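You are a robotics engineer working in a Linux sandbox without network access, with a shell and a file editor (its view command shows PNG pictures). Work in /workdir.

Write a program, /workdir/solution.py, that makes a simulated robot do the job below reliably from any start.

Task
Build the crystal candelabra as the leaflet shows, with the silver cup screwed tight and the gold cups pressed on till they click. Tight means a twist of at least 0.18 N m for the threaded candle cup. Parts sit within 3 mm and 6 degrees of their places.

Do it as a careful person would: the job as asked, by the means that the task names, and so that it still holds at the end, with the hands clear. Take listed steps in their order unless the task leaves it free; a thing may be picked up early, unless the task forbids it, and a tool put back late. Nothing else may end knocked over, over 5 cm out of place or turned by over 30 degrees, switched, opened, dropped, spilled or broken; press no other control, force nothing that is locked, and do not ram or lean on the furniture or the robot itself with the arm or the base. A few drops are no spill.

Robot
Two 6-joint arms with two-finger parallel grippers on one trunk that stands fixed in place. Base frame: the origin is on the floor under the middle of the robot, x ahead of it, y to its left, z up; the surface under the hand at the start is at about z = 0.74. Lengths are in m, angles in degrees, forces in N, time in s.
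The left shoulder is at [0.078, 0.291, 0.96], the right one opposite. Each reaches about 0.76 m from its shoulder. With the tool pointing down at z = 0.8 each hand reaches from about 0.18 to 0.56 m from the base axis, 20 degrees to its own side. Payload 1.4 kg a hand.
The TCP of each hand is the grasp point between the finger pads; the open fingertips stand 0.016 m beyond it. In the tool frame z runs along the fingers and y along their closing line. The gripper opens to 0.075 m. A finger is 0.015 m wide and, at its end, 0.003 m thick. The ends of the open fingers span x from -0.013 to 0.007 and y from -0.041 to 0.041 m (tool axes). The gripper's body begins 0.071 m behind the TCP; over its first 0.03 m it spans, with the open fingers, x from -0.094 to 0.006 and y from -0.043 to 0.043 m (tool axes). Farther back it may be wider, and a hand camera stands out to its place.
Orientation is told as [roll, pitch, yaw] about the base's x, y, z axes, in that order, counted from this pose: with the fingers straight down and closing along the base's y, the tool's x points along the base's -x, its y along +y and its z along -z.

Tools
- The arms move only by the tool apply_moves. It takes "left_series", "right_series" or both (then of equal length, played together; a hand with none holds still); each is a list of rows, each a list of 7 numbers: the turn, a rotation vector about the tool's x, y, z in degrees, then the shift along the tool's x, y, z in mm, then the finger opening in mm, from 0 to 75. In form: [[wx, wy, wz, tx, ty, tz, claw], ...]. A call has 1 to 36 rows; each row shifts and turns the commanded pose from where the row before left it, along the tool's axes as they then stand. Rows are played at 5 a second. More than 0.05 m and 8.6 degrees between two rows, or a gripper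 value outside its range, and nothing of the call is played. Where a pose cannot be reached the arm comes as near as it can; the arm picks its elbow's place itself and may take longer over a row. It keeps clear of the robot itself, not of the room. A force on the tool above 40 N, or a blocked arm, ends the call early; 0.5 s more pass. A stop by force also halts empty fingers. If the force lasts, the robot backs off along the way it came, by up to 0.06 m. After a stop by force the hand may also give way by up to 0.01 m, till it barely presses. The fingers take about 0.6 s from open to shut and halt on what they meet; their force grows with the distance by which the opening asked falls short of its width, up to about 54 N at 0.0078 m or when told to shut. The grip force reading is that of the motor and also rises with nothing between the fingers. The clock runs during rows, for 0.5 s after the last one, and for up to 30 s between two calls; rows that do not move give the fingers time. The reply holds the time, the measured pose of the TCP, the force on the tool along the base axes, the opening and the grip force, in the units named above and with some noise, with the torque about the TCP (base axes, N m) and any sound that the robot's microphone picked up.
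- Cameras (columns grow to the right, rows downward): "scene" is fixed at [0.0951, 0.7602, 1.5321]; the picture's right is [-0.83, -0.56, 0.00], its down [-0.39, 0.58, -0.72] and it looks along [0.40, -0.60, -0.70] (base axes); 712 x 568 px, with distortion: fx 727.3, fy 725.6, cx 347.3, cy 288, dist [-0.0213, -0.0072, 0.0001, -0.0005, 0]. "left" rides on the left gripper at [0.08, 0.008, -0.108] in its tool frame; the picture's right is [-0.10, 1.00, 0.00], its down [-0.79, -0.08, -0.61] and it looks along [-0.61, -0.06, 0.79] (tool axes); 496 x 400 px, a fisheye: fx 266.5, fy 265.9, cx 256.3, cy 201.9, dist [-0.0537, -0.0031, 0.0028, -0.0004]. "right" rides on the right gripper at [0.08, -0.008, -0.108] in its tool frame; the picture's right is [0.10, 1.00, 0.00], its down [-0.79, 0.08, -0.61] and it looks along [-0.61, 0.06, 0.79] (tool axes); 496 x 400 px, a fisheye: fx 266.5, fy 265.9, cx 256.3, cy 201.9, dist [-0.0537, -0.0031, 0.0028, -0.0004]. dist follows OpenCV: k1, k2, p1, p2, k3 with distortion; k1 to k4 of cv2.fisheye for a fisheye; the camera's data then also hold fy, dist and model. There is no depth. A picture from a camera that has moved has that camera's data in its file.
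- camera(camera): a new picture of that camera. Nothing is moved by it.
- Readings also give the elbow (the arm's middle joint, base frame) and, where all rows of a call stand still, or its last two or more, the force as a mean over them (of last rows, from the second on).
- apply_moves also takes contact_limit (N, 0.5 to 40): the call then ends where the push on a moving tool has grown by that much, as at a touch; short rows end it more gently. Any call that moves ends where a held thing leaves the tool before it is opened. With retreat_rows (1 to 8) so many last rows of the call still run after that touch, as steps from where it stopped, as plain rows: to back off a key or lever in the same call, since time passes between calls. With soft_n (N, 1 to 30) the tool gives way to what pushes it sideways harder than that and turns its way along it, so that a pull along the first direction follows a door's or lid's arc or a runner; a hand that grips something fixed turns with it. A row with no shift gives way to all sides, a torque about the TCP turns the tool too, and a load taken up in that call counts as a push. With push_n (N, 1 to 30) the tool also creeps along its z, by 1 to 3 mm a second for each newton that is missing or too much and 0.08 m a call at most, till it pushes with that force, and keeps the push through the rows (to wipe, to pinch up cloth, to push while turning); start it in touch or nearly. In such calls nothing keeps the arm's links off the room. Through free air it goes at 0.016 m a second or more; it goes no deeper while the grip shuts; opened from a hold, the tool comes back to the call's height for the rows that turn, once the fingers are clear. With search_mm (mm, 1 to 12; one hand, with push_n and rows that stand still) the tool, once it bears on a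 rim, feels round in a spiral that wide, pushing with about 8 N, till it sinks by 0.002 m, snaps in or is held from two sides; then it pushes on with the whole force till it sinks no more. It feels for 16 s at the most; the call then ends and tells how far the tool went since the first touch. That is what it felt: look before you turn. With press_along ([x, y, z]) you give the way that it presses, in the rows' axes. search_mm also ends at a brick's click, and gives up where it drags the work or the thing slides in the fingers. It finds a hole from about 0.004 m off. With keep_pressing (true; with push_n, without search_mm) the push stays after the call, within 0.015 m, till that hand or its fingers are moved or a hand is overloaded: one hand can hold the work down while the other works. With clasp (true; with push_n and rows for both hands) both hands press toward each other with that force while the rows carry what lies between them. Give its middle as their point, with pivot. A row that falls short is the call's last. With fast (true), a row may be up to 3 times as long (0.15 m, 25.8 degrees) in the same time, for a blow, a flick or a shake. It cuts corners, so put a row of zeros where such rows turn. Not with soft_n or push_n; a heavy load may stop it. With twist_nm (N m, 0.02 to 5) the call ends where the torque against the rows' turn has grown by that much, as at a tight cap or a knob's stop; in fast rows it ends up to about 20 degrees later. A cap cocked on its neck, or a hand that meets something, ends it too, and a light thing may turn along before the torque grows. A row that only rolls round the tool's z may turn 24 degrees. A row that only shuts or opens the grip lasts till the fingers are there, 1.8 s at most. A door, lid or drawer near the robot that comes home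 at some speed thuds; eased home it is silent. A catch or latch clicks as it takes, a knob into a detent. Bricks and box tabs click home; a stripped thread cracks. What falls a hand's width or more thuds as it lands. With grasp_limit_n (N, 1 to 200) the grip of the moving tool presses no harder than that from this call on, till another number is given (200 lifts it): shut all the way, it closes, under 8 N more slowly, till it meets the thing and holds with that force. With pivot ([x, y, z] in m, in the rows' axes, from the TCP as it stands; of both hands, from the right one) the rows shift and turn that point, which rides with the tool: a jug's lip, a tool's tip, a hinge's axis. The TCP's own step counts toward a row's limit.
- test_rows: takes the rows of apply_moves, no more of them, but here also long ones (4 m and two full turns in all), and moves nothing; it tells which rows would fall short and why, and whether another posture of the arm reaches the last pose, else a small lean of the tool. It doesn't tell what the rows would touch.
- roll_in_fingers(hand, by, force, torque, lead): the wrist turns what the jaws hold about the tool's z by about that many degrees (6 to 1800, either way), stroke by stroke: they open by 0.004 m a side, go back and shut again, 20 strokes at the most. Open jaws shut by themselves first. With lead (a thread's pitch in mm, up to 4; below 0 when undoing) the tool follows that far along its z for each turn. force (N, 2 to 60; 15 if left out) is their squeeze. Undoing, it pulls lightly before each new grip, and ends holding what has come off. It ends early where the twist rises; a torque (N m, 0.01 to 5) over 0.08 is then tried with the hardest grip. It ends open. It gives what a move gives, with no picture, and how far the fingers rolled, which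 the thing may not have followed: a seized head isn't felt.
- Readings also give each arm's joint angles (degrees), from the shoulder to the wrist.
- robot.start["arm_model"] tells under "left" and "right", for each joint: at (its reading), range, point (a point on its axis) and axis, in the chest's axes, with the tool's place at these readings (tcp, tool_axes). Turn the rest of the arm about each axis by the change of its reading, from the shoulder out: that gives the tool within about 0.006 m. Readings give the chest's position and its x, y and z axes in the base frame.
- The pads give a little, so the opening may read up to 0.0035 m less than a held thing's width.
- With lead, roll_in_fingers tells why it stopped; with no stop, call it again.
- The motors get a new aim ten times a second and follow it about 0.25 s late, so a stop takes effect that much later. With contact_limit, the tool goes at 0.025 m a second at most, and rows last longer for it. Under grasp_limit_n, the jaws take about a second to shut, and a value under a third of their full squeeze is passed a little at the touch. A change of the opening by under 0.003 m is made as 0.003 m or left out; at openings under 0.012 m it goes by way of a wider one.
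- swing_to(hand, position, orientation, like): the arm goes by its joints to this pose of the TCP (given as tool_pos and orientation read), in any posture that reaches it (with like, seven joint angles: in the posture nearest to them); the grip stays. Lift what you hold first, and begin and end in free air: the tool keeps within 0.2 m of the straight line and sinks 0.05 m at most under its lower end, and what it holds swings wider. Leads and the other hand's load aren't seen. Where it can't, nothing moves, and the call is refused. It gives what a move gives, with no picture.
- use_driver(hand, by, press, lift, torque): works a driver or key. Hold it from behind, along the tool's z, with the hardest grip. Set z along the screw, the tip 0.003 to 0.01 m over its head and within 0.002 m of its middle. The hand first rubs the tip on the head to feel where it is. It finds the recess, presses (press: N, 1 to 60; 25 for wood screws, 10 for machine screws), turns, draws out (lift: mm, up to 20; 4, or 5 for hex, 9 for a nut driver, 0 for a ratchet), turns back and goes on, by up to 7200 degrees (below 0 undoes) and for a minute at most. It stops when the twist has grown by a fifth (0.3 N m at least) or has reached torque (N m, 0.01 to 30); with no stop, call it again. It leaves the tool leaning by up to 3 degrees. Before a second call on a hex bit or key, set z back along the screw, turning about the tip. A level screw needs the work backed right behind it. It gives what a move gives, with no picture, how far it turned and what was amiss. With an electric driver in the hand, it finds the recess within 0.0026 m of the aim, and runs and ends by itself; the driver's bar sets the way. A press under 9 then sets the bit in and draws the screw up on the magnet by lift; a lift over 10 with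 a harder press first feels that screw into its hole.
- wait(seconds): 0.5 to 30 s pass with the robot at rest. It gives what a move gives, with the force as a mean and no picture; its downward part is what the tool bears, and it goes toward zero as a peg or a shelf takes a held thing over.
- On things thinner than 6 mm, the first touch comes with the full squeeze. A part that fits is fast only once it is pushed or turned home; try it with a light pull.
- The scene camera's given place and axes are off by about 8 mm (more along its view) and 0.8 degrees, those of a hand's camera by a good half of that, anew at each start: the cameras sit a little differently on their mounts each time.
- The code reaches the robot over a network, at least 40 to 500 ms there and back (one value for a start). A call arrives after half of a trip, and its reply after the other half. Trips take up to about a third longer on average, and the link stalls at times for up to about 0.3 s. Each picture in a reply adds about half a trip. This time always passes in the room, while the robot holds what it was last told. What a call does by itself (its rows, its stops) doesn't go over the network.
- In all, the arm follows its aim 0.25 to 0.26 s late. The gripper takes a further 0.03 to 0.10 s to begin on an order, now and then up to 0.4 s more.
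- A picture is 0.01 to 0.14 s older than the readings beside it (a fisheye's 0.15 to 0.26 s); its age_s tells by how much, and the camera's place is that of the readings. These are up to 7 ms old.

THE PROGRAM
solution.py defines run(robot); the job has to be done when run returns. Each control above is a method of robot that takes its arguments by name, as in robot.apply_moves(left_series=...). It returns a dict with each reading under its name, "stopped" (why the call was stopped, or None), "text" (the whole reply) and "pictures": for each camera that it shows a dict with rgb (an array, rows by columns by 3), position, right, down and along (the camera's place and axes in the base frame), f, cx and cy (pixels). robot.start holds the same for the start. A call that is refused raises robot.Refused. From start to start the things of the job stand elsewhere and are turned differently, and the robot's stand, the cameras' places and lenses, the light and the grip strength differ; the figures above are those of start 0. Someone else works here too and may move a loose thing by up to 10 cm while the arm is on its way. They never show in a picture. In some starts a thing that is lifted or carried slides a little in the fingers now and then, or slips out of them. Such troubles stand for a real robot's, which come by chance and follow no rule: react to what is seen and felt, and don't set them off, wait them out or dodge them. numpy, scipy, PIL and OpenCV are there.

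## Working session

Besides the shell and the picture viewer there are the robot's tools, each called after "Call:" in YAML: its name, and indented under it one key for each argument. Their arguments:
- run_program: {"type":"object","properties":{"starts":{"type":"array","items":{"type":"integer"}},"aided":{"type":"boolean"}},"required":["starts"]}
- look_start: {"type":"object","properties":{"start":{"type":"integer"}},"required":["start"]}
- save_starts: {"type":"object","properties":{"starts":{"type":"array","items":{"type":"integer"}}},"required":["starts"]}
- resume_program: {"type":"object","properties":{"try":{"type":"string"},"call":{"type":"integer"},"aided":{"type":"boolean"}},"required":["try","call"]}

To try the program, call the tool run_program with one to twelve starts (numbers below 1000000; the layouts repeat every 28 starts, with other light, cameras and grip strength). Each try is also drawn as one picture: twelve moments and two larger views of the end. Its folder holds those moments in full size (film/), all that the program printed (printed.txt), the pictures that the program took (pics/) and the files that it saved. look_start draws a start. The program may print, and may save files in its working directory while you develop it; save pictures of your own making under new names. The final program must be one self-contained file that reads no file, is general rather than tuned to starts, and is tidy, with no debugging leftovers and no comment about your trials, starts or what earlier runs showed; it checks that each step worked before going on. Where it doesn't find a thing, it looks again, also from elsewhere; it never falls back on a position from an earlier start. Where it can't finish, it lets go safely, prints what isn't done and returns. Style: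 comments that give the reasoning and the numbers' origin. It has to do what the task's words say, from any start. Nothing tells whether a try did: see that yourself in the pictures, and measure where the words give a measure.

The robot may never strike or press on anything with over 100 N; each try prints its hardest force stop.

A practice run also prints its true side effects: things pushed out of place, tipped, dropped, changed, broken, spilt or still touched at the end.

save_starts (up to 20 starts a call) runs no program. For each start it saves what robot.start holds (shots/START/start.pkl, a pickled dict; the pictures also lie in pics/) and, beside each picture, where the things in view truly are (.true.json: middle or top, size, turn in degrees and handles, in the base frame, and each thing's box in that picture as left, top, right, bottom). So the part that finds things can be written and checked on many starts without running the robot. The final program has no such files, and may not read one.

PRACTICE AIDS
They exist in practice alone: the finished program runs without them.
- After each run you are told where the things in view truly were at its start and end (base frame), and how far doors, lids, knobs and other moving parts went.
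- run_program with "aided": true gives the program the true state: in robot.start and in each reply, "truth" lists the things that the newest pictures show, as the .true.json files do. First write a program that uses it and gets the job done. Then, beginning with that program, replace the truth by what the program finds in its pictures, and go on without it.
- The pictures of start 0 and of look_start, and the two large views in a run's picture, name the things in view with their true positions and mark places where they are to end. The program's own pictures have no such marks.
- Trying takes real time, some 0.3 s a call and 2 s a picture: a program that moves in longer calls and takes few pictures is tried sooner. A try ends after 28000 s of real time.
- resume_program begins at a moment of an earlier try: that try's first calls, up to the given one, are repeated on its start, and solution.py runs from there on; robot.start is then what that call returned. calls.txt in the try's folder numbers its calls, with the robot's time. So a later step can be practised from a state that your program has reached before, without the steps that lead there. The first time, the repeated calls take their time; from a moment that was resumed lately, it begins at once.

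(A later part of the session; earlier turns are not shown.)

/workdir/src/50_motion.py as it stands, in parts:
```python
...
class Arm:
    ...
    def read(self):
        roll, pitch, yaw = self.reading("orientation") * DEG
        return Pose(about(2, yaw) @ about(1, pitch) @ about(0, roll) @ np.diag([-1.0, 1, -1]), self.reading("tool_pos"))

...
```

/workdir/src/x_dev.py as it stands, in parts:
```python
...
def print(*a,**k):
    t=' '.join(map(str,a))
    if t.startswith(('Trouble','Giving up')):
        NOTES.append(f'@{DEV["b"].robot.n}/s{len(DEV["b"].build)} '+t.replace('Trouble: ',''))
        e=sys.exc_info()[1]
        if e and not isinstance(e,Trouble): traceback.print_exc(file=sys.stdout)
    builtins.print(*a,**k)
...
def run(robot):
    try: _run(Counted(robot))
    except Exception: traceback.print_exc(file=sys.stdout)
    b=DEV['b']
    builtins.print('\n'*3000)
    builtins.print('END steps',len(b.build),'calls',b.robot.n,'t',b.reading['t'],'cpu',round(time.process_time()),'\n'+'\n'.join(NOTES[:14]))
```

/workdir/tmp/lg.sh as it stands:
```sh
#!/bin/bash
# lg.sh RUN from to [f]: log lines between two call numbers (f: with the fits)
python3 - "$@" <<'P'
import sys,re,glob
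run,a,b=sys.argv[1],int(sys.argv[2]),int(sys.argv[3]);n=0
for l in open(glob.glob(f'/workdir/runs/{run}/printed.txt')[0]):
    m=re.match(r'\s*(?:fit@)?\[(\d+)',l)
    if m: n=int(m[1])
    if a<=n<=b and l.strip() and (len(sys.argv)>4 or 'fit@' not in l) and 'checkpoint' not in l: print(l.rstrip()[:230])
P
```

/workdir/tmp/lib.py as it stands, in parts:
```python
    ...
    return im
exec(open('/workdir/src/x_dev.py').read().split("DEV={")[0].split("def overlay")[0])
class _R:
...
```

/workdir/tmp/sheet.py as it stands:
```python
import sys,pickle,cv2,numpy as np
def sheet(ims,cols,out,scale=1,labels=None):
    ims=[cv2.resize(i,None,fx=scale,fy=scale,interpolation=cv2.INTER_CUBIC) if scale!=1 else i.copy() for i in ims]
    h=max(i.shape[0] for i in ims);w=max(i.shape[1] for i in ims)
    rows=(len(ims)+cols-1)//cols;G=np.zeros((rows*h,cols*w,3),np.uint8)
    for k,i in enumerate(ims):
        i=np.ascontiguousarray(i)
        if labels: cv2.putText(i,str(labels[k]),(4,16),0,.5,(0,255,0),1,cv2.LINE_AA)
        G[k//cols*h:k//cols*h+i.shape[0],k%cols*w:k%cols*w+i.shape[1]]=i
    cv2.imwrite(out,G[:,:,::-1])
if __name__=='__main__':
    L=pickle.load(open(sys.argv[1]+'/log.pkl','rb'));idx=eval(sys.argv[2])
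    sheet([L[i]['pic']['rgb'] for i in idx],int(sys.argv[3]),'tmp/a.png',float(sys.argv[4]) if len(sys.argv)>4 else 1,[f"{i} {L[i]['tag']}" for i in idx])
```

```bash
cd /workdir; cat src/62_survey.py
```

```text
# ======================================================================================
# Taking stock of the table, and looking again for what is missed
# ======================================================================================

# Postures of the left arm (degrees; the right one mirrors them) from which its camera covers its half
# of the table. They were picked to tell as much as can be about the arm's errors, with the hand above
# z = 0.95 (the rod ends at 0.91) and short of the leaflet.
SURVEY = np.array([(-9, -10, 25, 68, 3, -22), (-34, 19, -6, 78, 33, -92), (-30, 33, -30, 72, 14, -106),
                   (8, 49, -48, 67, -1, -110), (-25, 5, 16, 79, -25, -101), (-40, 5, 25, 10, 15, -60),
                   (29, 28, -20, 77, 3, -39), (-4, 22, -10, 78, 0, -26), (-19, 18, -7, 62, 3, 20),
                   (-27, 30, -25, 77, -1, 37), (-45, 12, 5, 30, -5, 10), (-7, 17, 4, 78, 24, 65), (2, 27, -20, 78, 0, 60),
                   (-29, 51, -52, 48, -2, 110), (1, 42, -38, 56, -1, 110),
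                   (33, 28, -22, 70, -23, 89), (37, 7, 10, 65, -36, 77), (41, -33, 41, 59, -23, 46),
                   (30, -15, 45, 10, -45, 50)]) * DEG
# What lies on the table, large things first; the tilts (degrees) in which each is laid out, and those in which it
# can also come to rest after a fall. They follow from the sections.
LARGE = {FOOT: 1, CROSS_ARM: 1, EMPTY_BLOCK: 1, CANDLE_BLOCK: 1}
SMALL = {SMALL_BALL: 1, LARGE_BALL: 2, DISH: 3, DROP: 4, RING: 1, GOLD_CUP: 2, SILVER_CUP: 1}
LAID_OUT = {shape: (0,) for shape in COLOURS} | {DROP: (84.5,), GOLD_CUP: (90,), SILVER_CUP: (90, 74), CANDLE: (90,)}
FALLEN = {DISH: (180,), SMALL_BALL: (81, 47), LARGE_BALL: (75, 43), RING: (90,), GOLD_CUP: (67, 0, 180), SILVER_CUP: (0, 180),
          CANDLE: (0,)}
RESTS = {shape: tilts + FALLEN.get(shape, ()) for shape, tilts in LAID_OUT.items()}
# A find's merit is the score of its fit (less if under 300 pixels of edge show), with some credit for its colours.
# The right thing gets 0.2 to 0.8, a wrong one seldom over 0.15; a likely find is only accepted from close by.
SURE, LIKELY = 0.22, 0.14
LOOKALIKE = {RING: GOLD_CUP, GOLD_CUP: RING}  # alike in colour and width; only the better fit tells them apart


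def overlap(a, b):
    return norm(a.middle - b.middle) < 10 * MM or b.distance(a.dots()).min() < -2.5 * MM


def likeliest(doubts):
    return [spot for _, spot in sorted(doubts, key=lambda doubt: -doubt[0])[:3]]


class Surveyor(Rig):
    """Finds things."""

    def __init__(self, robot):
        super().__init__(robot)
        self.barred = False  # the cells of a chart that lie under wide things other than the kit's

    def look_round(self):
        """Pictures of the whole table."""
        pictures = []
        for arm in self.arms.values():
            self.park(arm.other)
            arm.claw = 75 * MM
            for posture in SURVEY * np.where([1, 0, 0, 0, 1, 1], SIDE[arm.hand], 1):
                if not self.parts or arm.has_room(posture, self.obstacles(arm), 20 * MM):
                    self.travel(arm, posture)
                    pictures.append(self.picture(arm))
        self.park(arm)
        return pictures

    def look_at(self, spot):
        """Steep pictures of a spot on the table from three sides."""
        arm, pictures = self.arms["left" if spot[1] > 0 else "right"], []
        self.park(arm.other)
        for heading in np.array([-60, 180, 60]) * DEG:
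            wish = unit(UP + 0.45 * flat(heading))
            self.face(arm, spot * [1, 1, 0] + UP * TABLE, lambda out: 12 * out @ wish, (0.21, 0.45))
            pictures.append(self.picture(arm))
        return pictures

    def confirm(self, part, pictures, edge=70):
        """Fit a resting part again where it was: True if it is there, False if not, None if too few pixels of edge show."""
        family = self.family(part)
        guess, others = on_table(family, 3 * MM, 4 * DEG), self.others(*family)
        search(guess, pictures, others, 800, 1.5)
        fit([guess], pictures, others)
        # A part that has been missed before and found again may just show badly from where the hand looks.
        least = max(0.45 * min(part.score, 0.45) * 0.75**part.misses, 0.11)
        there = bool(guess.score > least) if guess.seen > edge * len(pictures) else None
        if not there:
            guess.set(0 * guess.state)
        return there

    def miss(self, part):
        part.home, part.misses = (part.pose, part.host), part.misses + 1
        self.lose(part)

    def mind_tall(self, pictures):
        """Miss the tall things that these pictures show to be gone; returns them."""
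        gone = [part for part in self.parts if part.shape in TALL and not part.built and self.confirm(part, pictures, 200) is False]
        for part in gone:
            self.miss(part)
        return gone

    def find(self, chart, rests, rise=0.0):
        """Put lost things where the chart shows them; `rests` maps the shapes to their tilts. Returns the spots in doubt.

        All shapes compete for each spot, the best fit first. What is then still missing gets a second
        round on the rest of the chart.
        """
        finds, tried, doubts = [], set(), []
        for _ in range(2):
            wanted = collections.Counter(part.shape for part in self.lost)
            for shape in [shape for shape in rests if wanted[shape] or wanted[LOOKALIKE.get(shape)]]:
                seeds = [(*seed, tilt) for tilt in rests[shape] for seed in chart.seeds(shape, tilt, wanted[shape] + 4)]
                for strength, poses, tilt in seeds:
                    key = (shape, tilt, *np.round(poses[0] @ shape.middle, 2))
                    if key not in tried and strength > 0.5 * max(seed[0] for seed in seeds):
                        guess = try_poses(shape, poses, chart.pictures, self.parts, rise)
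                        merit = guess.score * min(guess.seen / 300, 1) + 0.3 * (min(strength, 0.8) - 0.6)
                        finds.append((merit, guess.score, guess.bodies[0]))
                        tried.add(key)
            taken, doubts = list(self.parts), []
            for merit, score, body in sorted(finds, key=lambda find: -find[0]):
                if any(overlap(body, other) for other in taken):
                    continue
                taken.append(body)
                close = all(norm(picture.camera.p - body.middle) < 0.34 for picture in chart.pictures)
                for part in [part for part in self.lost if part.shape is body.shape][:1]:
                    if merit > (LIKELY if close else SURE):
                        part.score = score
                        self.regain(part, body.pose)
                        chart.erase(body)
                    else:
                        doubts.append((merit, body.middle))
        return doubts

    def seek(self, pictures):
        """Look for all that is lost in these pictures, however it may lie; returns the spots in doubt."""
        chart = Chart(pictures, self.parts, self.barred)
        for part in self.parts:
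            chart.erase(part, 3 * MM)
        return likeliest(self.find(chart, RESTS))

    def look_near(self, spot):
        """See what has changed round a spot."""
        pictures = self.look_at(spot)
        for part in [part for part in self.parts if not part.host and norm((part.middle - spot)[:2]) < 0.12]:
            if self.confirm(part, pictures) is False:
                self.miss(part)
        self.seek(pictures)
        for part in [part for part in self.lost if part.home and norm((part.home[0].p - spot)[:2]) < 0.15]:
            last = part.pose
            self.regain(part, *part.home)
            if not (there := self.confirm(part, pictures)):
                self.lose(part)
                part.pose, part.home = last, part.home if there is None else None
        for part in [part for part in self.parts if part.host and not part.built and norm((part.middle - spot)[:2]) < 0.12]:
            if self.confirm(part, pictures) is False:
                self.miss(part)

    def restock(self, spots, thorough=True):
        """Find what is lost: round these spots, then all over the table, then where a small part may hide."""
        for spot in spots:
            if self.lost:
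                self.look_near(spot)
        if self.lost and thorough:
            self.restock(self.seek(self.look_round()) + self.nooks(), False)

    def nooks(self):
        return [part.pose @ (end * part.shape.hull.max(0) * [1.2, 0, 0])
                for part in self.parts if part.shape in (EMPTY_BLOCK, CANDLE_BLOCK, FOOT) for end in (1, -1)]

    def level(self, pictures):
        """Turn and lift the arms' frame so that the things found stand on a level table at its stated height."""
        parts = [part for part in self.parts if not part.host]
        if not parts:
            raise Trouble("nothing of the kit is to be seen")
        places, heights = np.array([part.middle for part in parts]), np.array([height(part) for part in parts])
        middle = places.mean(0)
        slopes = np.c_[places[:, 1] - middle[1], middle[0] - places[:, 0], np.ones(len(parts))]
        *tilt, lift = np.linalg.solve(slopes.T @ slopes + np.diag([0.003, 0.003, 0]), -slopes.T @ heights)
        move = Pose(np.eye(3), np.zeros(3)).turned(turn(np.r_[tilt, 0]), middle).shifted(UP * lift)
        for arm in self.arms.values():
            base = move @ arm.model.base
            arm.model.set(np.r_[arm.model.errors[:18], rotvec(base.R), base.p - arm.model.stated.p])
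        for picture in pictures:
            picture.camera, picture.tool = move @ picture.camera, move @ picture.tool
            picture.others = [Body(body.shape, move @ body.pose) for body in picture.others]
        for part in self.parts:
            part.pose = part.pose.shifted(move @ part.middle - part.middle)

    def take_stock(self, pictures):
        """Find the kit, and what else is in the way; returns the spots in doubt."""
        self.lost = [Part(shape) for shape, count in {**LARGE, **SMALL}.items() for _ in range(count)]
        block = next(part for part in self.lost if part.shape is CANDLE_BLOCK)
        block.riders = [(Part(CANDLE, host=block), Pose(np.eye(3), hole * MM)) for hole in CANDLE_HOLES]
        doubts = []
        for shapes, rise in ((LARGE, 4 * MM), (SMALL, 1.5 * MM)):
            doubts += self.find(Chart(pictures, self.parts), {shape: LAID_OUT[shape] for shape in shapes}, rise)
            self.level(pictures)
        for part in self.parts:
            part.pose = part.pose.shifted(UP * (CANDLE_HOLES[0, 2] * MM * bool(part.host) - height(part)))
            guess, others = on_table([part], 1.5 * MM, 2 * DEG), self.others(part)
            fit([guess], best_views(part, pictures, others, 8), others)
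            part.score = guess.score
        chart = Chart(pictures, self.parts)
        for part in self.parts:
            chart.erase(part)
        self.clutter, self.barred = chart.clutter(), chart.wide()
        return likeliest(doubts)

    def survey(self):
        """Calibrate both arms on pictures of the whole table, and find the kit in them."""
        # Until the table has been seen, anything may stand on it as high as the rod, or as the leaflet at the back.
        across = np.arange(-0.75, 0.75, 0.015)
        self.clutter = np.r_[grid(np.arange(0.2, 0.71, 0.015), across, [0.915]).reshape(-1, 3),
                             grid([0.70], across, np.arange(0.93, 1.1, 0.015)).reshape(-1, 3)]
        pictures, calibration = self.look_round(), Calibration({hand: arm.model for hand, arm in self.arms.items()})
        for picture in pictures:
            calibration.add(picture)
        calibration.solve()
        doubts = self.take_stock(pictures)
        moved = [part.middle for part in self.mind_tall(pictures[-8:])]  # the chart goes by the majority of the pictures
        self.restock(moved + doubts + self.nooks(), bool(self.veils()))
```

```bash
cd /workdir; python3 - <<'P'
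import re
s=open('src/x_dev.py').read()
s=s.replace("builtins.print('\\n'*3000)","builtins.print('_'*2000)")
open('src/x_dev.py','w').write(s)
P
ls runs | tail -14; ls runs/039_start7; tmp/lg.sh 039_start7 165 262
```

```text
034_start0
035_start0
036_start0
037_start0
038_start1
038_start2
038_start3
038_start4
039_start10
039_start5
039_start6
039_start7
039_start8
039_start9
calls.txt
ck_00.pkl
ck_01.pkl
ck_02.pkl
ck_03.pkl
ck_04.pkl
ck_05.pkl
ck_06.pkl
ck_07.pkl
ck_08.pkl
ck_09.pkl
ck_10.pkl
ck_11.pkl
ck_12.pkl
ck_13.pkl
ck_14.pkl
ck_15.pkl
ck_16.pkl
ck_17.pkl
ck_18.pkl
ck_19.pkl
dbg
film
film.png
pics
printed.txt
raw
solution.py
[170] lined [0.18 0.56 2.97] tilt 0.2
[171] lower 6.0 short 4.9 lag [-0.6  -0.41 -0.55] z 170.9
[172] line_up left [1.2 0.  0. ]
[178] lined [ 1.28 -0.59  4.55] tilt 0.2
[179] lower 7.5 short 4.4 lag [0.41 1.08 0.85] z 170.3
[180] line_up left [-1.2  0.   0. ]
[187] lined [-0.78  0.4   3.3 ] tilt 0.1
[188] lower 6.3 short 3.8 lag [-1.24 -0.44  0.35] z 169.4
[189] line_up left [0.  1.2 0. ]
[195] lined [-0.29  0.95  3.18] tilt 0.1
[196] lower 6.2 short 4.6 lag [ 1.76 -0.95 -0.46] z 170.4
[197] line_up left [-0.  -1.2  0. ]
[203] lined [-0.15 -1.13  3.19] tilt 0.1
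[204] lower 6.2 short 4.2 lag [ 0.32  0.12 -0.21] z 170.2
Trouble: the spacer ring does not go onto its place.
[205] RECOVER 1
[208] line_up left [0. 0. 0.]
[214] lined [-0.42  0.04  4.87] tilt 0.4
[215] lower 7.9 short -0.8 lag [ 1.97 -2.   -1.11] z 166.7
[216] lower 4.2 short -0.4 lag [ 2.18 -1.21 -0.7 ] z 162.0
[217] lower 40.0 short -0.1 lag [ 1.63 -0.94 -0.61] z 122.0
[218] lower 40.0 short -0.5 lag [ 1.46 -1.66 -0.08] z 81.4
[219] lower 2.3 short 0.3 lag [ 1.6  -1.47 -0.43] z 79.4
[223] locate spacer ring 0.52 [ 0.41 -0.01  0.99] 1.5
##### 3 large ball
[223] TAKE large ball at [0.7  0.35] left cost 1.3 pitch 48 z17 spot [0. 6.] lean 48 lift 0.0
Trouble: something tall has been moved.
[226] RECOVER 1
[226] LOOKNEAR [ 0.59 -0.2   0.75] ['candle block']
[233] regain candle block [ 0.59 -0.2   0.75] [0. 0. 1.] 0.69
[233] still lost []
[233] TAKE large ball at [0.7  0.35] left cost 1.3 pitch 48 z17 spot [0. 6.] lean 48 lift 0.0
Trouble: the large ball is no longer where it was.
[235] RECOVER 0
[235] LOOKNEAR [0.7  0.35 0.76] ['large ball']
[242] regain large ball [0.71 0.35 0.76] [0. 0. 1.] 0.58
[242] still lost []
[242] TAKE large ball at [0.71 0.35] left cost 1.4 pitch 48 z17 spot [1.  9.5] lean 48 lift 0.0
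Trouble: the large ball is no longer where it was.
[244] RECOVER 1
[244] LOOKNEAR [0.71 0.35 0.76] ['large ball']
[250] regain large ball [0.71 0.35 0.76] [0. 0. 1.] 0.37
[250] still lost []
[250] TAKE large ball at [0.71 0.35] left cost 1.5 pitch 48 z17 spot [1.  9.5] lean 48 lift 0.0
Trouble: out of reach of the left arm.
[255] RECOVER 0
[255] TAKE large ball at [0.71 0.35] left cost 1.7 pitch 54 z17 spot [ 3.  11.5] lean 54 lift 0.0
```

```bash
cd /workdir; cat tmp/dbg.py tmp/lib.py tmp/fake.py tmp/ed.py
```

```text
import sys,glob,cv2,os
from sheet import sheet
run=glob.glob(f'/workdir/runs/{sys.argv[1]}*')[0];a,b=(int(sys.argv[2]),int(sys.argv[3])) if len(sys.argv)>3 else (0,9999)
F=[f for f in sorted(glob.glob(run+'/dbg/*.jpg'),key=lambda f:int(f[:-4].split('_')[-1])) if a<=int(os.path.basename(f)[:4])<=b]
print(len(F));sheet([cv2.imread(f)[:,:,::-1] for f in F[:30]],min(len(F),5),'/workdir/tmp/a.png')
import glob,pickle,sys,time
sys.path.insert(0,'/workdir/tmp')
from sheet import sheet
for _f in sorted(glob.glob('/workdir/src/[0-9]*.py')): exec(compile(open(_f).read(),_f,'exec'))
np.set_printoptions(precision=2,suppress=True,linewidth=170)
def overlay(p,bodies,others=(),size=400,zoom=None,centre=None,gain=1.3,draw=True):
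    """crop round the bodies with their model edges"""
    c=p.project(bodies[0].middle if centre is None else centre)
    r=zoom or max(14,1.25*bodies[0].shape.radius*p.focal[0]/norm(bodies[0].middle-p.camera.p))
    k=size/(2*r);M=np.array([[-k,0,size/2+k*c[0]],[0,-k,size/2+k*c[1]]])
    im=cv2.warpAffine(np.clip(p.rgb*gain,0,255).astype('u1'),M,(size,size),flags=cv2.INTER_CUBIC)
    if draw:
        pts,t,w=visible_edges(bodies,p,list(others))
        for x in p.project(pts)@M[:,:2].T+M[:,2]: cv2.circle(im,(int(x[0]*8),int(x[1]*8)),8,(0,255,0),-1,cv2.LINE_AA,3)
    return im
exec(open('/workdir/src/x_dev.py').read().split("DEV={")[0].split("def overlay")[0])
class _R:
    def __init__(s,reading): s.start=reading;s.n=0
def raw(run,n,cls=None):
    """rig and picture as they were at that picture of a dev run"""
    d=pickle.load(open(glob.glob(f'/workdir/runs/{run}*/raw/{n:04d}.pkl')[0],'rb'))
    if d['clutter'] is None: d['clutter']=np.zeros((0,3))
    rig=(cls or Fitter)(_R(d['reading']));restore(rig,d);a=rig.arms[d['hand']]
    p=Picture(d['data'],a.model,a.gap,a.other.bodies(),a.load);p.n=n
    return rig,p
def raws(run): return sorted(int(f[-8:-4]) for f in glob.glob(f'/workdir/runs/{run}*/raw/*.pkl'))
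from lib import *
import lib
class Fake:
    """tracks perfectly; no pictures"""
    class Refused(Exception): pass
    def __init__(s,reading): s.start=dict(reading);s.n=0;s.rig=None;s.rows=0
    def apply_moves(s,**kw):
        r=dict(s.rig.reading);s.n+=1
        for h in HANDS:
            if rows:=kw.get(h+'_series'):
                a=s.rig.arms[h];P=a.aim;s.rows+=len(rows)
                for row in rows: P=P@Pose(turn(np.array(row[:3])*DEG),np.array(row[3:6])*MM)
                q=inverse(a.model.stated,P)
                if np.isnan(q).any(): print('NAN command');continue
                P=forward(a.model.stated,q+load_torque(a.model.base,q,a.load)/STIFFNESS)
                r[h+'_tool_pos']=P.p;r[h+'_orientation']=Rotation.from_matrix(P.R@np.diag([-1.,1,-1])).as_euler('xyz',degrees=True)
                r[h+'_finger_gap']=rows[-1][6]*MM if rows[-1][6] else (a.width if a.held else getattr(s,'next_gap',0))
        r.update(stopped=None,text='');return r
    def wait(s,**kw): return s.rig.reading
def fake(run,n=None,ck=None):
    f=glob.glob(f'/workdir/runs/{run}/raw/{n:04d}.pkl' if n else f'/workdir/runs/{run}/ck_{ck:02d}.pkl')[0];d=pickle.load(open(f,'rb'))
    d0=pickle.load(open(glob.glob(f'/workdir/runs/{run}/ck_*.pkl')[0],'rb'))
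    if d['clutter'] is None: d['clutter']=d0['clutter'];d['barred']=d0.get('barred')
    R=Fake(d['reading']);rig=Builder(R);R.rig=rig;restore(rig,d);return rig
NAMES_=['finger','finger','palm','camera','upper','fore','wrist','cargo']
def why(arm,q,obs=None):
    rig=arm.rig;bodies=arm.bodies(q)+([Body(arm.held.shape,forward(arm.model.base,q)@arm.in_hand)] if arm.held else [])
    out=[]
    things=[(str(p),p.dots()) for p in rig.parts if p is not arm.held]+[('o.'+n,b.dots()) for n,b in zip(NAMES_,arm.other.bodies())]+[('clutter',rig.clutter)]
    for n,b in zip(NAMES_,bodies):
        out+=[(round(float(b.distance(d).min())/MM,1),n,t) for t,d in things]+[(round(float(height(b))/MM,1),n,'table')]
        if n not in('upper','fore'): out.append((round(float(off_trunk(b))/MM,1),n,'trunk'))
    return sorted(out)[:3],'slack',round(float(arm.model.slack(q))/DEG,1)
def edit(p,*pairs):
    p='/workdir/src/'+p;s=open(p).read()
    for a,b in pairs:
        assert s.count(a)==1,(p,a,s.count(a))
        s=s.replace(a,b)
    open(p,'w').write(s)
```

```bash
cd /workdir; tmp/lg.sh 039_start7 150 220 f | cut -c1-200; cd tmp; export OMP_NUM_THREADS=1 OPENBLAS_NUM_THREADS=1; rm -f a.png; python3 dbg.py 039_start7 160 215
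```

```text
[150] closed True 26.1 lag [-0.52  0.24  1.14]
   fit@[152] spacer ring s=0.61 n=175 d=[-0.95  0.61  0.51] r=[-0.18 -0.3  -0.02]
[154] line_up left [0. 0. 0.]
   fit@[155, 156] foot s=0.53 n=1336 d=[-0.21 -0.18 -0.35] r=[0. 0. 0.]
   fit@[155, 156] spacer ring s=0.54 n=258 d=[-0.25  0.19  0.36] r=[ 0.1  -0.26 -0.01]
   fit@[155, 156] spacer ring s=0.55 n=255 d=[-0.28  0.22  0.17] r=[ 0.19  0.17 -0.02]; foot s=0.51 n=194 d=[ 0.12 -0.08  0.03] r=[0. 0. 0.]
   fit@[158, 159] spacer ring s=0.47 n=246 d=[ 0.24 -0.37 -0.15] r=[0.18 0.26 0.04]; foot s=0.53 n=176 d=[-0.04  0.28  0.03] r=[0. 0. 0.]
[161] lined [ 0.35 -0.42  3.6 ] tilt 0.3
[162] lower 6.6 short 4.4 lag [-3.53  1.48 -4.41] z 170.2
[163] line_up left [0. 0. 0.]
   fit@[164, 165] foot s=0.52 n=1372 d=[-0.49 -0.01 -0.23] r=[0. 0. 0.]
   fit@[164, 165] spacer ring s=0.51 n=251 d=[-0.29  0.16  0.16] r=[0.61 2.02 0.  ]
   fit@[164, 165] spacer ring s=0.53 n=250 d=[-0.57  0.31  0.12] r=[ 0.24  0.92 -0.  ]; foot s=0.53 n=202 d=[ 0.25 -0.13  0.09] r=[0. 0. 0.]
   fit@[167, 168] spacer ring s=0.45 n=246 d=[-0.36  0.54  0.16] r=[ 0.26  0.74 -0.06]; foot s=0.55 n=202 d=[-0.16 -0.76 -0.04] r=[0. 0. 0.]
[170] lined [0.18 0.56 2.97] tilt 0.2
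[171] lower 6.0 short 4.9 lag [-0.6  -0.41 -0.55] z 170.9
[172] line_up left [1.2 0.  0. ]
   fit@[173, 174] foot s=0.53 n=1357 d=[-0.28  0.28 -0.35] r=[0. 0. 0.]
   fit@[173, 174] spacer ring s=0.48 n=248 d=[ 0.22 -0.19 -0.05] r=[0.3  0.8  0.02]
   fit@[173, 174] spacer ring s=0.47 n=251 d=[-0.42  0.18  0.04] r=[ 0.19  0.42 -0.  ]; foot s=0.52 n=209 d=[ 0.18 -0.2   0.05] r=[0. 0. 0.]
   fit@[176, 177] spacer ring s=0.46 n=250 d=[-0.19 -0.4  -0.15] r=[-0.08  0.    0.09]; foot s=0.54 n=201 d=[0.28 0.71 0.01] r=[0. 0. 0.]
[178] lined [ 1.28 -0.59  4.55] tilt 0.2
[179] lower 7.5 short 4.4 lag [0.41 1.08 0.85] z 170.3
[180] line_up left [-1.2  0.   0. ]
   fit@[181, 182] foot s=0.52 n=1337 d=[-0.42  0.4  -0.8 ] r=[0. 0. 0.]
   fit@[181, 182] spacer ring s=0.39 n=257 d=[ 0.3  -0.2  -0.06] r=[0.53 1.46 0.01]
   fit@[181, 182] spacer ring s=0.40 n=253 d=[-0.61  0.32  0.09] r=[ 0.51  1.72 -0.02]; foot s=0.52 n=211 d=[ 0.24 -0.37 -0.18] r=[0. 0. 0.]
   fit@[184, 185] spacer ring s=0.36 n=249 d=[-0.63  0.48  0.07] r=[ 0.32  0.64 -0.06]; foot s=0.54 n=207 d=[ 0.34 -0.19  0.08] r=[0. 0. 0.]
[187] lined [-0.78  0.4   3.3 ] tilt 0.1
[188] lower 6.3 short 3.8 lag [-1.24 -0.44  0.35] z 169.4
[189] line_up left [0.  1.2 0. ]
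   fit@[190, 191] foot s=0.53 n=1302 d=[-0.41  0.08 -0.58] r=[0. 0. 0.]
   fit@[190, 191] spacer ring s=0.41 n=243 d=[0.13 0.01 0.05] r=[ 0.03 -0.07 -0.01]
   fit@[190, 191] spacer ring s=0.40 n=245 d=[-0.41  0.23 -0.07] r=[ 0.    0.08 -0.01]; foot s=0.59 n=218 d=[ 0.26 -0.18  0.07] r=[0. 0. 0.]
   fit@[193, 194] spacer ring s=0.38 n=241 d=[ 0.39 -0.35 -0.12] r=[0.05 0.01 0.04]; foot s=0.57 n=220 d=[-0.03  0.02 -0.36] r=[0. 0. 0.]
[195] lined [-0.29  0.95  3.18] tilt 0.1
[196] lower 6.2 short 4.6 lag [ 1.76 -0.95 -0.46] z 170.4
[197] line_up left [-0.  -1.2  0. ]
   fit@[198, 199] foot s=0.52 n=1312 d=[-0.29  0.21 -0.32] r=[0. 0. 0.]
   fit@[198, 199] spacer ring s=0.41 n=240 d=[ 0.05 -0.13 -0.  ] r=[0.36 0.38 0.02]
   fit@[198, 199] spacer ring s=0.39 n=244 d=[-0.43  0.13 -0.18] r=[0.15 0.27 0.  ]; foot s=0.54 n=218 d=[ 0.27 -0.14  0.17] r=[0. 0. 0.]
   fit@[201, 202] spacer ring s=0.38 n=242 d=[ 0.31  0.21 -0.16] r=[-0.25  0.07 -0.07]; foot s=0.56 n=221 d=[-0.27 -0.69 -0.15] r=[0. 0. 0.]
[203] lined [-0.15 -1.13  3.19] tilt 0.1
[204] lower 6.2 short 4.2 lag [ 0.32  0.12 -0.21] z 170.2
Trouble: the spacer ring does not go onto its place.
[205] RECOVER 1
   fit@[206] spacer ring s=0.47 n=171 d=[ 0.52 -0.43 -0.14] r=[ 0.25 -0.02  0.05]
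[208] line_up left [0. 0. 0.]
   fit@[209, 210] foot s=0.61 n=677 d=[-0.25 -0.12  0.3 ] r=[0. 0. 0.]
   fit@[209, 210] spacer ring s=0.40 n=270 d=[-0.22 -0.24  0.14] r=[-0.4  -0.14  0.05]
   fit@[209, 210] spacer ring s=0.41 n=268 d=[-0.13 -0.27  0.35] r=[-0.16  0.13  0.04]; foot s=0.63 n=232 d=[-0.09  0.28 -0.35] r=[0. 0. 0.]
   fit@[212, 213] spacer ring s=0.41 n=274 d=[ 0.88 -0.02 -0.46] r=[-0.12 -0.82 -0.04]; foot s=0.66 n=234 d=[-0.26 -0.05 -0.24] r=[0. 0. 0.]
[214] lined [-0.42  0.04  4.87] tilt 0.4
[215] lower 7.9 short -0.8 lag [ 1.97 -2.   -1.11] z 166.7
[216] lower 4.2 short -0.4 lag [ 2.18 -1.21 -0.7 ] z 162.0
[217] lower 40.0 short -0.1 lag [ 1.63 -0.94 -0.61] z 122.0
[218] lower 40.0 short -0.5 lag [ 1.46 -1.66 -0.08] z 81.4
[219] lower 2.3 short 0.3 lag [ 1.6  -1.47 -0.43] z 79.4
49
```

```bash
cd /workdir; cat src/32_parts.py src/40_fit.py
```

```text
# The kit's parts, each upright as in the leaflet with its lowest point at the origin. The sections
# (mm) are fitted to close-up pictures of the parts, good to about 0.3 mm.

def bead(radius, height):
    """A faceted ball with flat ends and a bore."""
    end, belt = (0.52 * radius, 0), (0.87 * radius, 0.2 * height)
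    half = [(4.4, 0), end, belt]
    return Lathe(half + [(radius, height / 2)] + [(r, height - z) for r, z in half[::-1]])


def cup(stem, bore):
    """A candle cup on a stem of this length."""
    return Lathe([(bore, 0), (9, 0), (9, stem), (14.5, stem + 5), (14.5, stem + 27), (12.5, stem + 27), (11, stem + 22),
                  (11, stem + 5), (0, stem + 5), (0, stem + 2), (3.8, stem + 2), (3.8, 1.5)])


ROD_TOP = 170
FOOT = Shape("foot", [Lathe([(0, 0), (66, 0), (66, 9.5), (61.5, 12.7), (20, 19.3), (14, 26), (0, 26)]),
                      Lathe([(0, 20), (3.6, 20), (3.6, ROD_TOP - 1.7), (2.4, ROD_TOP), (0, ROD_TOP)])], 4)
LARGE_BALL = Shape("large ball", [bead(21, 34)])
SMALL_BALL = Shape("small ball", [bead(18, 30)])
RING = Shape("spacer ring", [Lathe([(5.7, 0), (10, 0), (14, 2.7), (14, 11.3), (10, 14), (5.7, 14), (4.4, 12), (4.4, 2)])])
DISH = Shape("drip dish", [Lathe([(5.5, 0), (24.5, 0), (27, 3), (27, 12), (23.5, 12), (23.5, 4), (5.5, 4)])])
DROP = Shape("drop", [Lathe([(0, 0), (4.2, 13), (4, 47), (8, 47), (8, 57), (5, 60), (3.5, 60), (2.5, 62.5), (0, 62.5)])], 2)
GOLD_CUP = Shape("gold cup", [cup(8, 5.3)])
SILVER_CUP = Shape("silver cup", [cup(14, 4.4)])
CANDLE = Shape("candle", [Lathe([(0, 0), (10.2, 0), (10.2, 89), (1.5, 89), (4, 95), (0, 106)])])
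POST = [(0, 0), (12.8, 0), (12.8, 10), (7.3, 15), (7.3, 19), (12, 25), (12, 28), (3.9, 28), (3.9, 39.5), (2.3, 42), (0, 42)]
POSTS = np.array([(120, 0, 0), (-120, 0, 0)])
EYES = np.array([(60, 0, 0), (-60, 0, 0), (0, 60, 0), (0, -60, 0)])
CROSS_ARM = Shape("cross arm", [
    Lathe([(5.6, 0), (14, 0), (14, 16), (5.6, 16), (4.4, 14), (4.4, 2)]), *[Lathe(POST, at) for at in POSTS],
    *[Lathe([(6.2, 0), (10.5, 0), (10.5, 10), (6.2, 10)], at) for at in EYES],
    *[Convex.box((s * a, s * b), (-5.3, 5.3), (0, 10)) for s in (1, -1) for a, b in ((11, 53), (67, 110))],
    *[Convex.box((-5.3, 5.3), (s * 11, s * 53), (0, 10)) for s in (1, -1)]])
# The two wooden blocks that belong to the kit's packing: an empty one, and the one that the candles stand in.
EMPTY_BLOCK = Shape("empty block", [Convex.box((-100, 100), (-22, 22), (0, 56))], 5)
CANDLE_BLOCK = Shape("candle block", [Convex.box((-95, 95), (-27, 27), (0, 26))], 5)
CANDLE_HOLES = np.array([(-62, 0, 5), (0, 0, 5), (62, 0, 5)])

# Weight (N) and the height of its middle (mm), from the arm's lag with the part in hand.
WEIGHTS = {FOOT: (13.5, 9), LARGE_BALL: (0.8, 17), SMALL_BALL: (0.5, 15), RING: (0.4, 7), DISH: (0.3, 4), DROP: (0.2, 47),
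           GOLD_CUP: (0.5, 16), SILVER_CUP: (0.5, 20), CANDLE: (0.25, 42), CROSS_ARM: (3.0, 8)}

# The gripper in the tool frame (mm), carved from pictures that each hand took of the other. A finger
# is given with its pad at y = 0, as rows of height, back edge, front edge and thickness.
FINGER_ROWS = (((16, -2, 7, 3), (0, -17.5, 7.3, 6.5)), ((0, -17.5, 7.3, 6.5), (-40, -64, 8, 23), (-55, -90, 8, 29)),
               ((-55, -90, 8, 29), (-70, -90, 8, 29)))
FINGERS = [Shape("finger", [Convex([(x, s * y, z) for z, back, front, thick in rows for x in (back, front)
                                    for y in (0, thick)]) for rows in FINGER_ROWS], 5) for s in (1, -1)]
PALM = Shape("palm", [Convex.box((-95, 7), (-44, 44), (-88, -69)), Convex.box((-95, -35), (-44, 44), (-69, -56)),
                      Lathe([(0, -205), (31, -205), (31, -84), (0, -84)], (-44, 0, 0))], 8)
CAMERA = {hand: Shape("camera", [Convex.box((74, 101), np.array([-13, 13]) + 8 * side, (-134, -107)),
                                 Convex.box((-15, 76), np.array([-5, 5]) + 8 * side, (-126, -114))], 6)
          for hand, side in SIDE.items()}


def gripper(hand, tool, gap):
    """The bodies of a hand at a tool pose, fingers first."""
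    half = tool.R[..., 1] * np.asarray(gap)[..., None] / 2
    fingers = [Body(shape, tool.shifted(side * half)) for shape, side in zip(FINGERS, (1, -1))]
    return fingers + [Body(PALM, tool), Body(CAMERA[hand], tool)]


# Generous hulls of the upper arm, the forearm and the wrist, each in its link's axes (mm).
LINK_SHAPES = {1: Shape("upper arm", [Convex.box((-40, 40), (-48, 48), (-40, 304))], 15),
               2: Shape("forearm", [Convex([(x + a, y, z + b) for x, z in ((0, 0), (50, 60), (245, 60))
                                            for a in (-36, 36) for b in (-36, 36) for y in (-40, 40)])], 12),
               3: Shape("wrist", [Convex.box((-30, 108), (-36, 36), (-34, 82))], 10)}


# ======================================================================================
# Fitting shapes to the edges in pictures
# ======================================================================================

def sample(image, pixels, mode=cv2.INTER_LINEAR):
    """The image's values at any array of pixels; zero outside."""
    spots = np.ascontiguousarray(pixels, np.float32).reshape(-1, 2)
    padded = np.zeros((-(-len(spots) // 1024) * 1024 + 1024, 2), np.float32)
    padded[:len(spots)] = spots
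    values = cv2.remap(image, padded.reshape(-1, 1024, 2), None, mode)
    return values.reshape((-1,) + image.shape[2:])[:len(spots)].reshape(pixels.shape[:-1] + image.shape[2:])


class EdgeMap:
    """A picture's colour gradients, and from them how strongly an edge of each direction shows."""

    # Brightness and two colour differences. Those count more, since shadows leave them alone.
    CHANNELS = np.array([[0.33, 0.34, 0.33], [0.8, -0.8, 0], [0.4, 0.4, -0.8]], np.float32)

    def __init__(self, rgb):
        image = cv2.GaussianBlur(rgb.astype(np.float32) @ self.CHANNELS.T, (0, 0), 0.6)
        self.dx, self.dy = (cv2.Scharr(image, cv2.CV_32F, *d) / 32 for d in ((1, 0), (0, 1)))
        xx, yy, xy = ((a * b).sum(2) for a, b in ((self.dx, self.dx), (self.dy, self.dy), (self.dx, self.dy)))
        self.grain = math.sqrt(np.percentile((xx + yy)[100:300, 100:400], 30)) + 0.2
        usual = cv2.GaussianBlur(xx + yy, (0, 0), 1.5) + (2.5 * self.grain) ** 2
        # Doubled-angle form: against a curve's doubled normal it gives about 1 on an edge along the
        # curve, -1 on one across it, and nothing on average in clutter.
        field = np.stack([xx - yy, 2 * xy], -1) / usual[..., None]
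        self.fields = {0: field / np.maximum(norm(field), 1)[..., None]}

    def agreement(self, pixels, normals, blur=0):
        if blur not in self.fields:
            self.fields[blur] = cv2.GaussianBlur(self.fields[0], (0, 0), blur) * math.hypot(1, blur)
        field, x, y = sample(self.fields[blur], pixels), normals[..., 0], normals[..., 1]
        return field[..., 0] * (x * x - y * y) + field[..., 1] * 2 * x * y

    def peaks(self, pixels, normals, reach):
        """Edges met along each normal: their offsets (pixels) and their strengths (0 to 1, 0 for none)."""
        steps = np.arange(-reach - 0.5, reach + 0.6, 0.5)
        spots = pixels[:, None] + normals[:, None] * steps[:, None]
        dx, dy = sample(self.dx, spots, cv2.INTER_CUBIC), sample(self.dy, spots, cv2.INTER_CUBIC)
        x, y = normals[:, 0, None, None], normals[:, 1, None, None]
        across, along = norm(dx * x + dy * y), norm(dy * x - dx * y)
        before, here, after = across[:, :-2], across[:, 1:-1], across[:, 2:]
        offset = steps[1:-1] + 0.25 * (after - before) / np.maximum(2 * here - before - after, 1e-6)
        clear = np.maximum(here**2 - 3 * along[:, 1:-1] ** 2, 0)
        strength = clear / (here**2 + (3 * self.grain) ** 2) * np.sqrt(here / (across.max(1)[:, None] + 1e-6))
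        peak = (here > before) & (here >= after)
        return np.where(peak, offset, 0), strength * peak


def freedom(shift, tilt=0.0, spin=0.0, axes=np.eye(3)):
    """How far a pose may be off (one sigma), as columns of turn and shift, in the given axes."""
    sizes = np.r_[tilt, tilt, spin, np.broadcast_to(shift, 3)]
    return (np.kron(np.eye(2), axes) * sizes)[:, sizes > 0]


class Guess:
    """Bodies that move as one, their freedom about a pivot, and how far from it their edges count."""

    def __init__(self, bodies, free, pivot=None, within=np.inf):
        self.bodies, self.free, self.within = bodies, free, within
        self.pivot = bodies[0].middle if pivot is None else pivot
        self.start, self.state = [body.pose for body in bodies], np.zeros(free.shape[1])
        self.score = self.seen = 0.0

    def set(self, state):
        self.state, move = state, self.free @ state
        for body, pose in zip(self.bodies, self.start):
            body.pose = pose.turned(turn(move[:3]), self.pivot).shifted(move[3:])

    @property
    def centre(self):
        return self.pivot + self.free[3:] @ self.state

    def edges(self, picture, others):
        edges = visible_edges(self.bodies, picture, others)
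        return [column[norm(edges[0] - self.centre) < self.within] for column in edges]


def visible_edges(bodies, picture, others):
    """Edge points of the bodies that the picture shows: places, tangents and weights (pixels of edge)."""
    eye, found = picture.camera.p, []
    for body in bodies:
        points, tangents, normals, weights = body.shape.edges(body.pose.local(eye))
        found.append((body.pose @ points, tangents @ body.pose.R.T, normals @ body.pose.R.T, weights))
    points, tangents, normals, weights = [np.concatenate(column) for column in zip(*found)]
    keep = np.nonzero(sample(picture.free, picture.project(points), cv2.INTER_NEAREST))[0]
    keep = keep[~hidden(points[keep] + 0.4 * MM * normals[keep], eye, list(bodies) + others + picture.others)]
    points, tangents = points[keep], tangents[keep]
    shown = norm(np.cross(tangents, unit(points - eye))) * picture.focal[0] / norm(points - eye)
    return points, tangents, weights[keep] * shown


def edge_normals(picture, points, tangents):
    pixels = picture.project(points)
    return pixels, unit(picture.project(points + 1e-4 * tangents) - pixels)[..., ::-1] * [1, -1]


def search(guess, pictures, others, count=600, blur=1.0):
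    """Move the guess to where it agrees best with the pictures (turning it by a few degrees at most).

    Tries `count` states over its freedom, then more round the best of them; returns the best merit.
    """
    random, centre, views = np.random.default_rng(0), guess.centre, [guess.edges(p, others) for p in pictures]

    def merits(states, blur):
        moves = (states - guess.state) @ guess.free.T
        R, total = turn(moves[:, :3]).transpose(0, 2, 1), -2 * (states**2).sum(1)
        for picture, (points, tangents, weights) in zip(pictures, views):
            every = len(points) // 100 + 1
            pixels, normals = edge_normals(picture, centre + moves[:, None, 3:] + (points[::every] - centre) @ R, tangents[::every] @ R)
            total += picture.edges.agreement(pixels, normals, blur) @ weights[::every] * every
        return total

    size = len(guess.state)
    states = np.r_[[guess.state], random.normal(0, 1.1, (count, size))]
    best = states[np.argsort(-merits(states, blur))[:8]]
    states = (best + random.normal(0, min(0.4, 1.5 * count ** (-1 / size)), (count // 16, 8, size))).reshape(-1, size)
    states = np.r_[best, states]
    total = merits(states, min(blur, 1.0))
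    guess.set(states[np.argmax(total)])
    return total.max()


def fit(guesses, pictures, others=(), reach=4.0, play=1.0):
    """Draw the guesses onto the pictures' edges, from up to `reach` pixels away.

    Each camera may be off a little too, alike for all guesses, so their places relative to each
    other come out better than their own. Sets each guess's score (0 to 1) and pixels of edge seen.
    """
    ends = np.cumsum([0] + [len(g.state) for g in guesses] + [6] * len(pictures))
    blocks = [slice(a, b) for a, b in zip(ends, ends[1:])]
    loose, nudges = np.r_[[0.1 * DEG] * 3, [0.3 * MM] * 3] * play, np.zeros((len(pictures), 6))
    tolerances = np.r_[np.geomspace(reach / 2, 0.6, 5), 0.6]
    for round_, tolerance in enumerate(tolerances):
        if round_ % 3 == 0:
            rest = [list(others) + [b for h in guesses if h is not g for b in h.bodies] for g in guesses]
            edges = [[g.edges(p, r) for p in pictures] for g, r in zip(guesses, rest)]
            frames = [g.bodies[0].pose.inv() for g in guesses]
        now = np.concatenate([g.state for g in guesses] + [nudges.ravel()])
        H, b = np.eye(len(now)), -now
        for guess, block, frame, views in zip(guesses, blocks, frames, edges):
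            moved, guess.score, guess.seen = guess.bodies[0].pose @ frame, 0.0, 1e-6
            for picture, own, nudge, (points, tangents, weights) in zip(pictures, blocks[len(guesses):], nudges * loose, views):
                if not len(points):
                    continue
                eye = picture.camera.p
                points, tangents = moved @ points, tangents @ moved.R.T
                shown = points + nudge[3:] + np.cross(nudge[:3], points - eye)
                pixels, normals = edge_normals(picture, shown, tangents)
                offsets, strengths = picture.edges.peaks(pixels, normals, max(2.0, round(2.5 * tolerance)))
                pull = strengths * np.exp(-0.5 * (offsets / tolerance) ** 2)
                miss, sure = (pull * offsets).sum(1) / (pull.sum(1) + 1e-9), pull.max(1)
                slope = ((picture.project(shown[:, None] + 1e-5 * np.eye(3)) - pixels[:, None]) * normals[:, None]).sum(2) / 1e-5
                J = np.zeros((len(points), len(now)))
                J[:, block] = np.c_[np.cross(points - guess.centre, slope), slope] @ guess.free
                J[:, own] = np.c_[np.cross(points - eye, slope), slope] * loose
                # An edge's errors hang together over some 8 pixels of its length.
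                weighted = J.T * (weights * sure / 8 / tolerance**2)
                H, b = H + weighted @ J, b + weighted @ miss
                guess.score, guess.seen = guess.score + weights @ sure, guess.seen + weights.sum()
            guess.score /= guess.seen
        spread = np.linalg.inv(H)
        now = now + 1.3 * spread @ b
        for guess, block in zip(guesses, blocks):
            guess.set(now[block])
            guess.spread = guess.free @ spread[block, block] @ guess.free.T
        nudges = now[ends[len(guesses)]:].reshape(-1, 6)
    return nudges * loose
```

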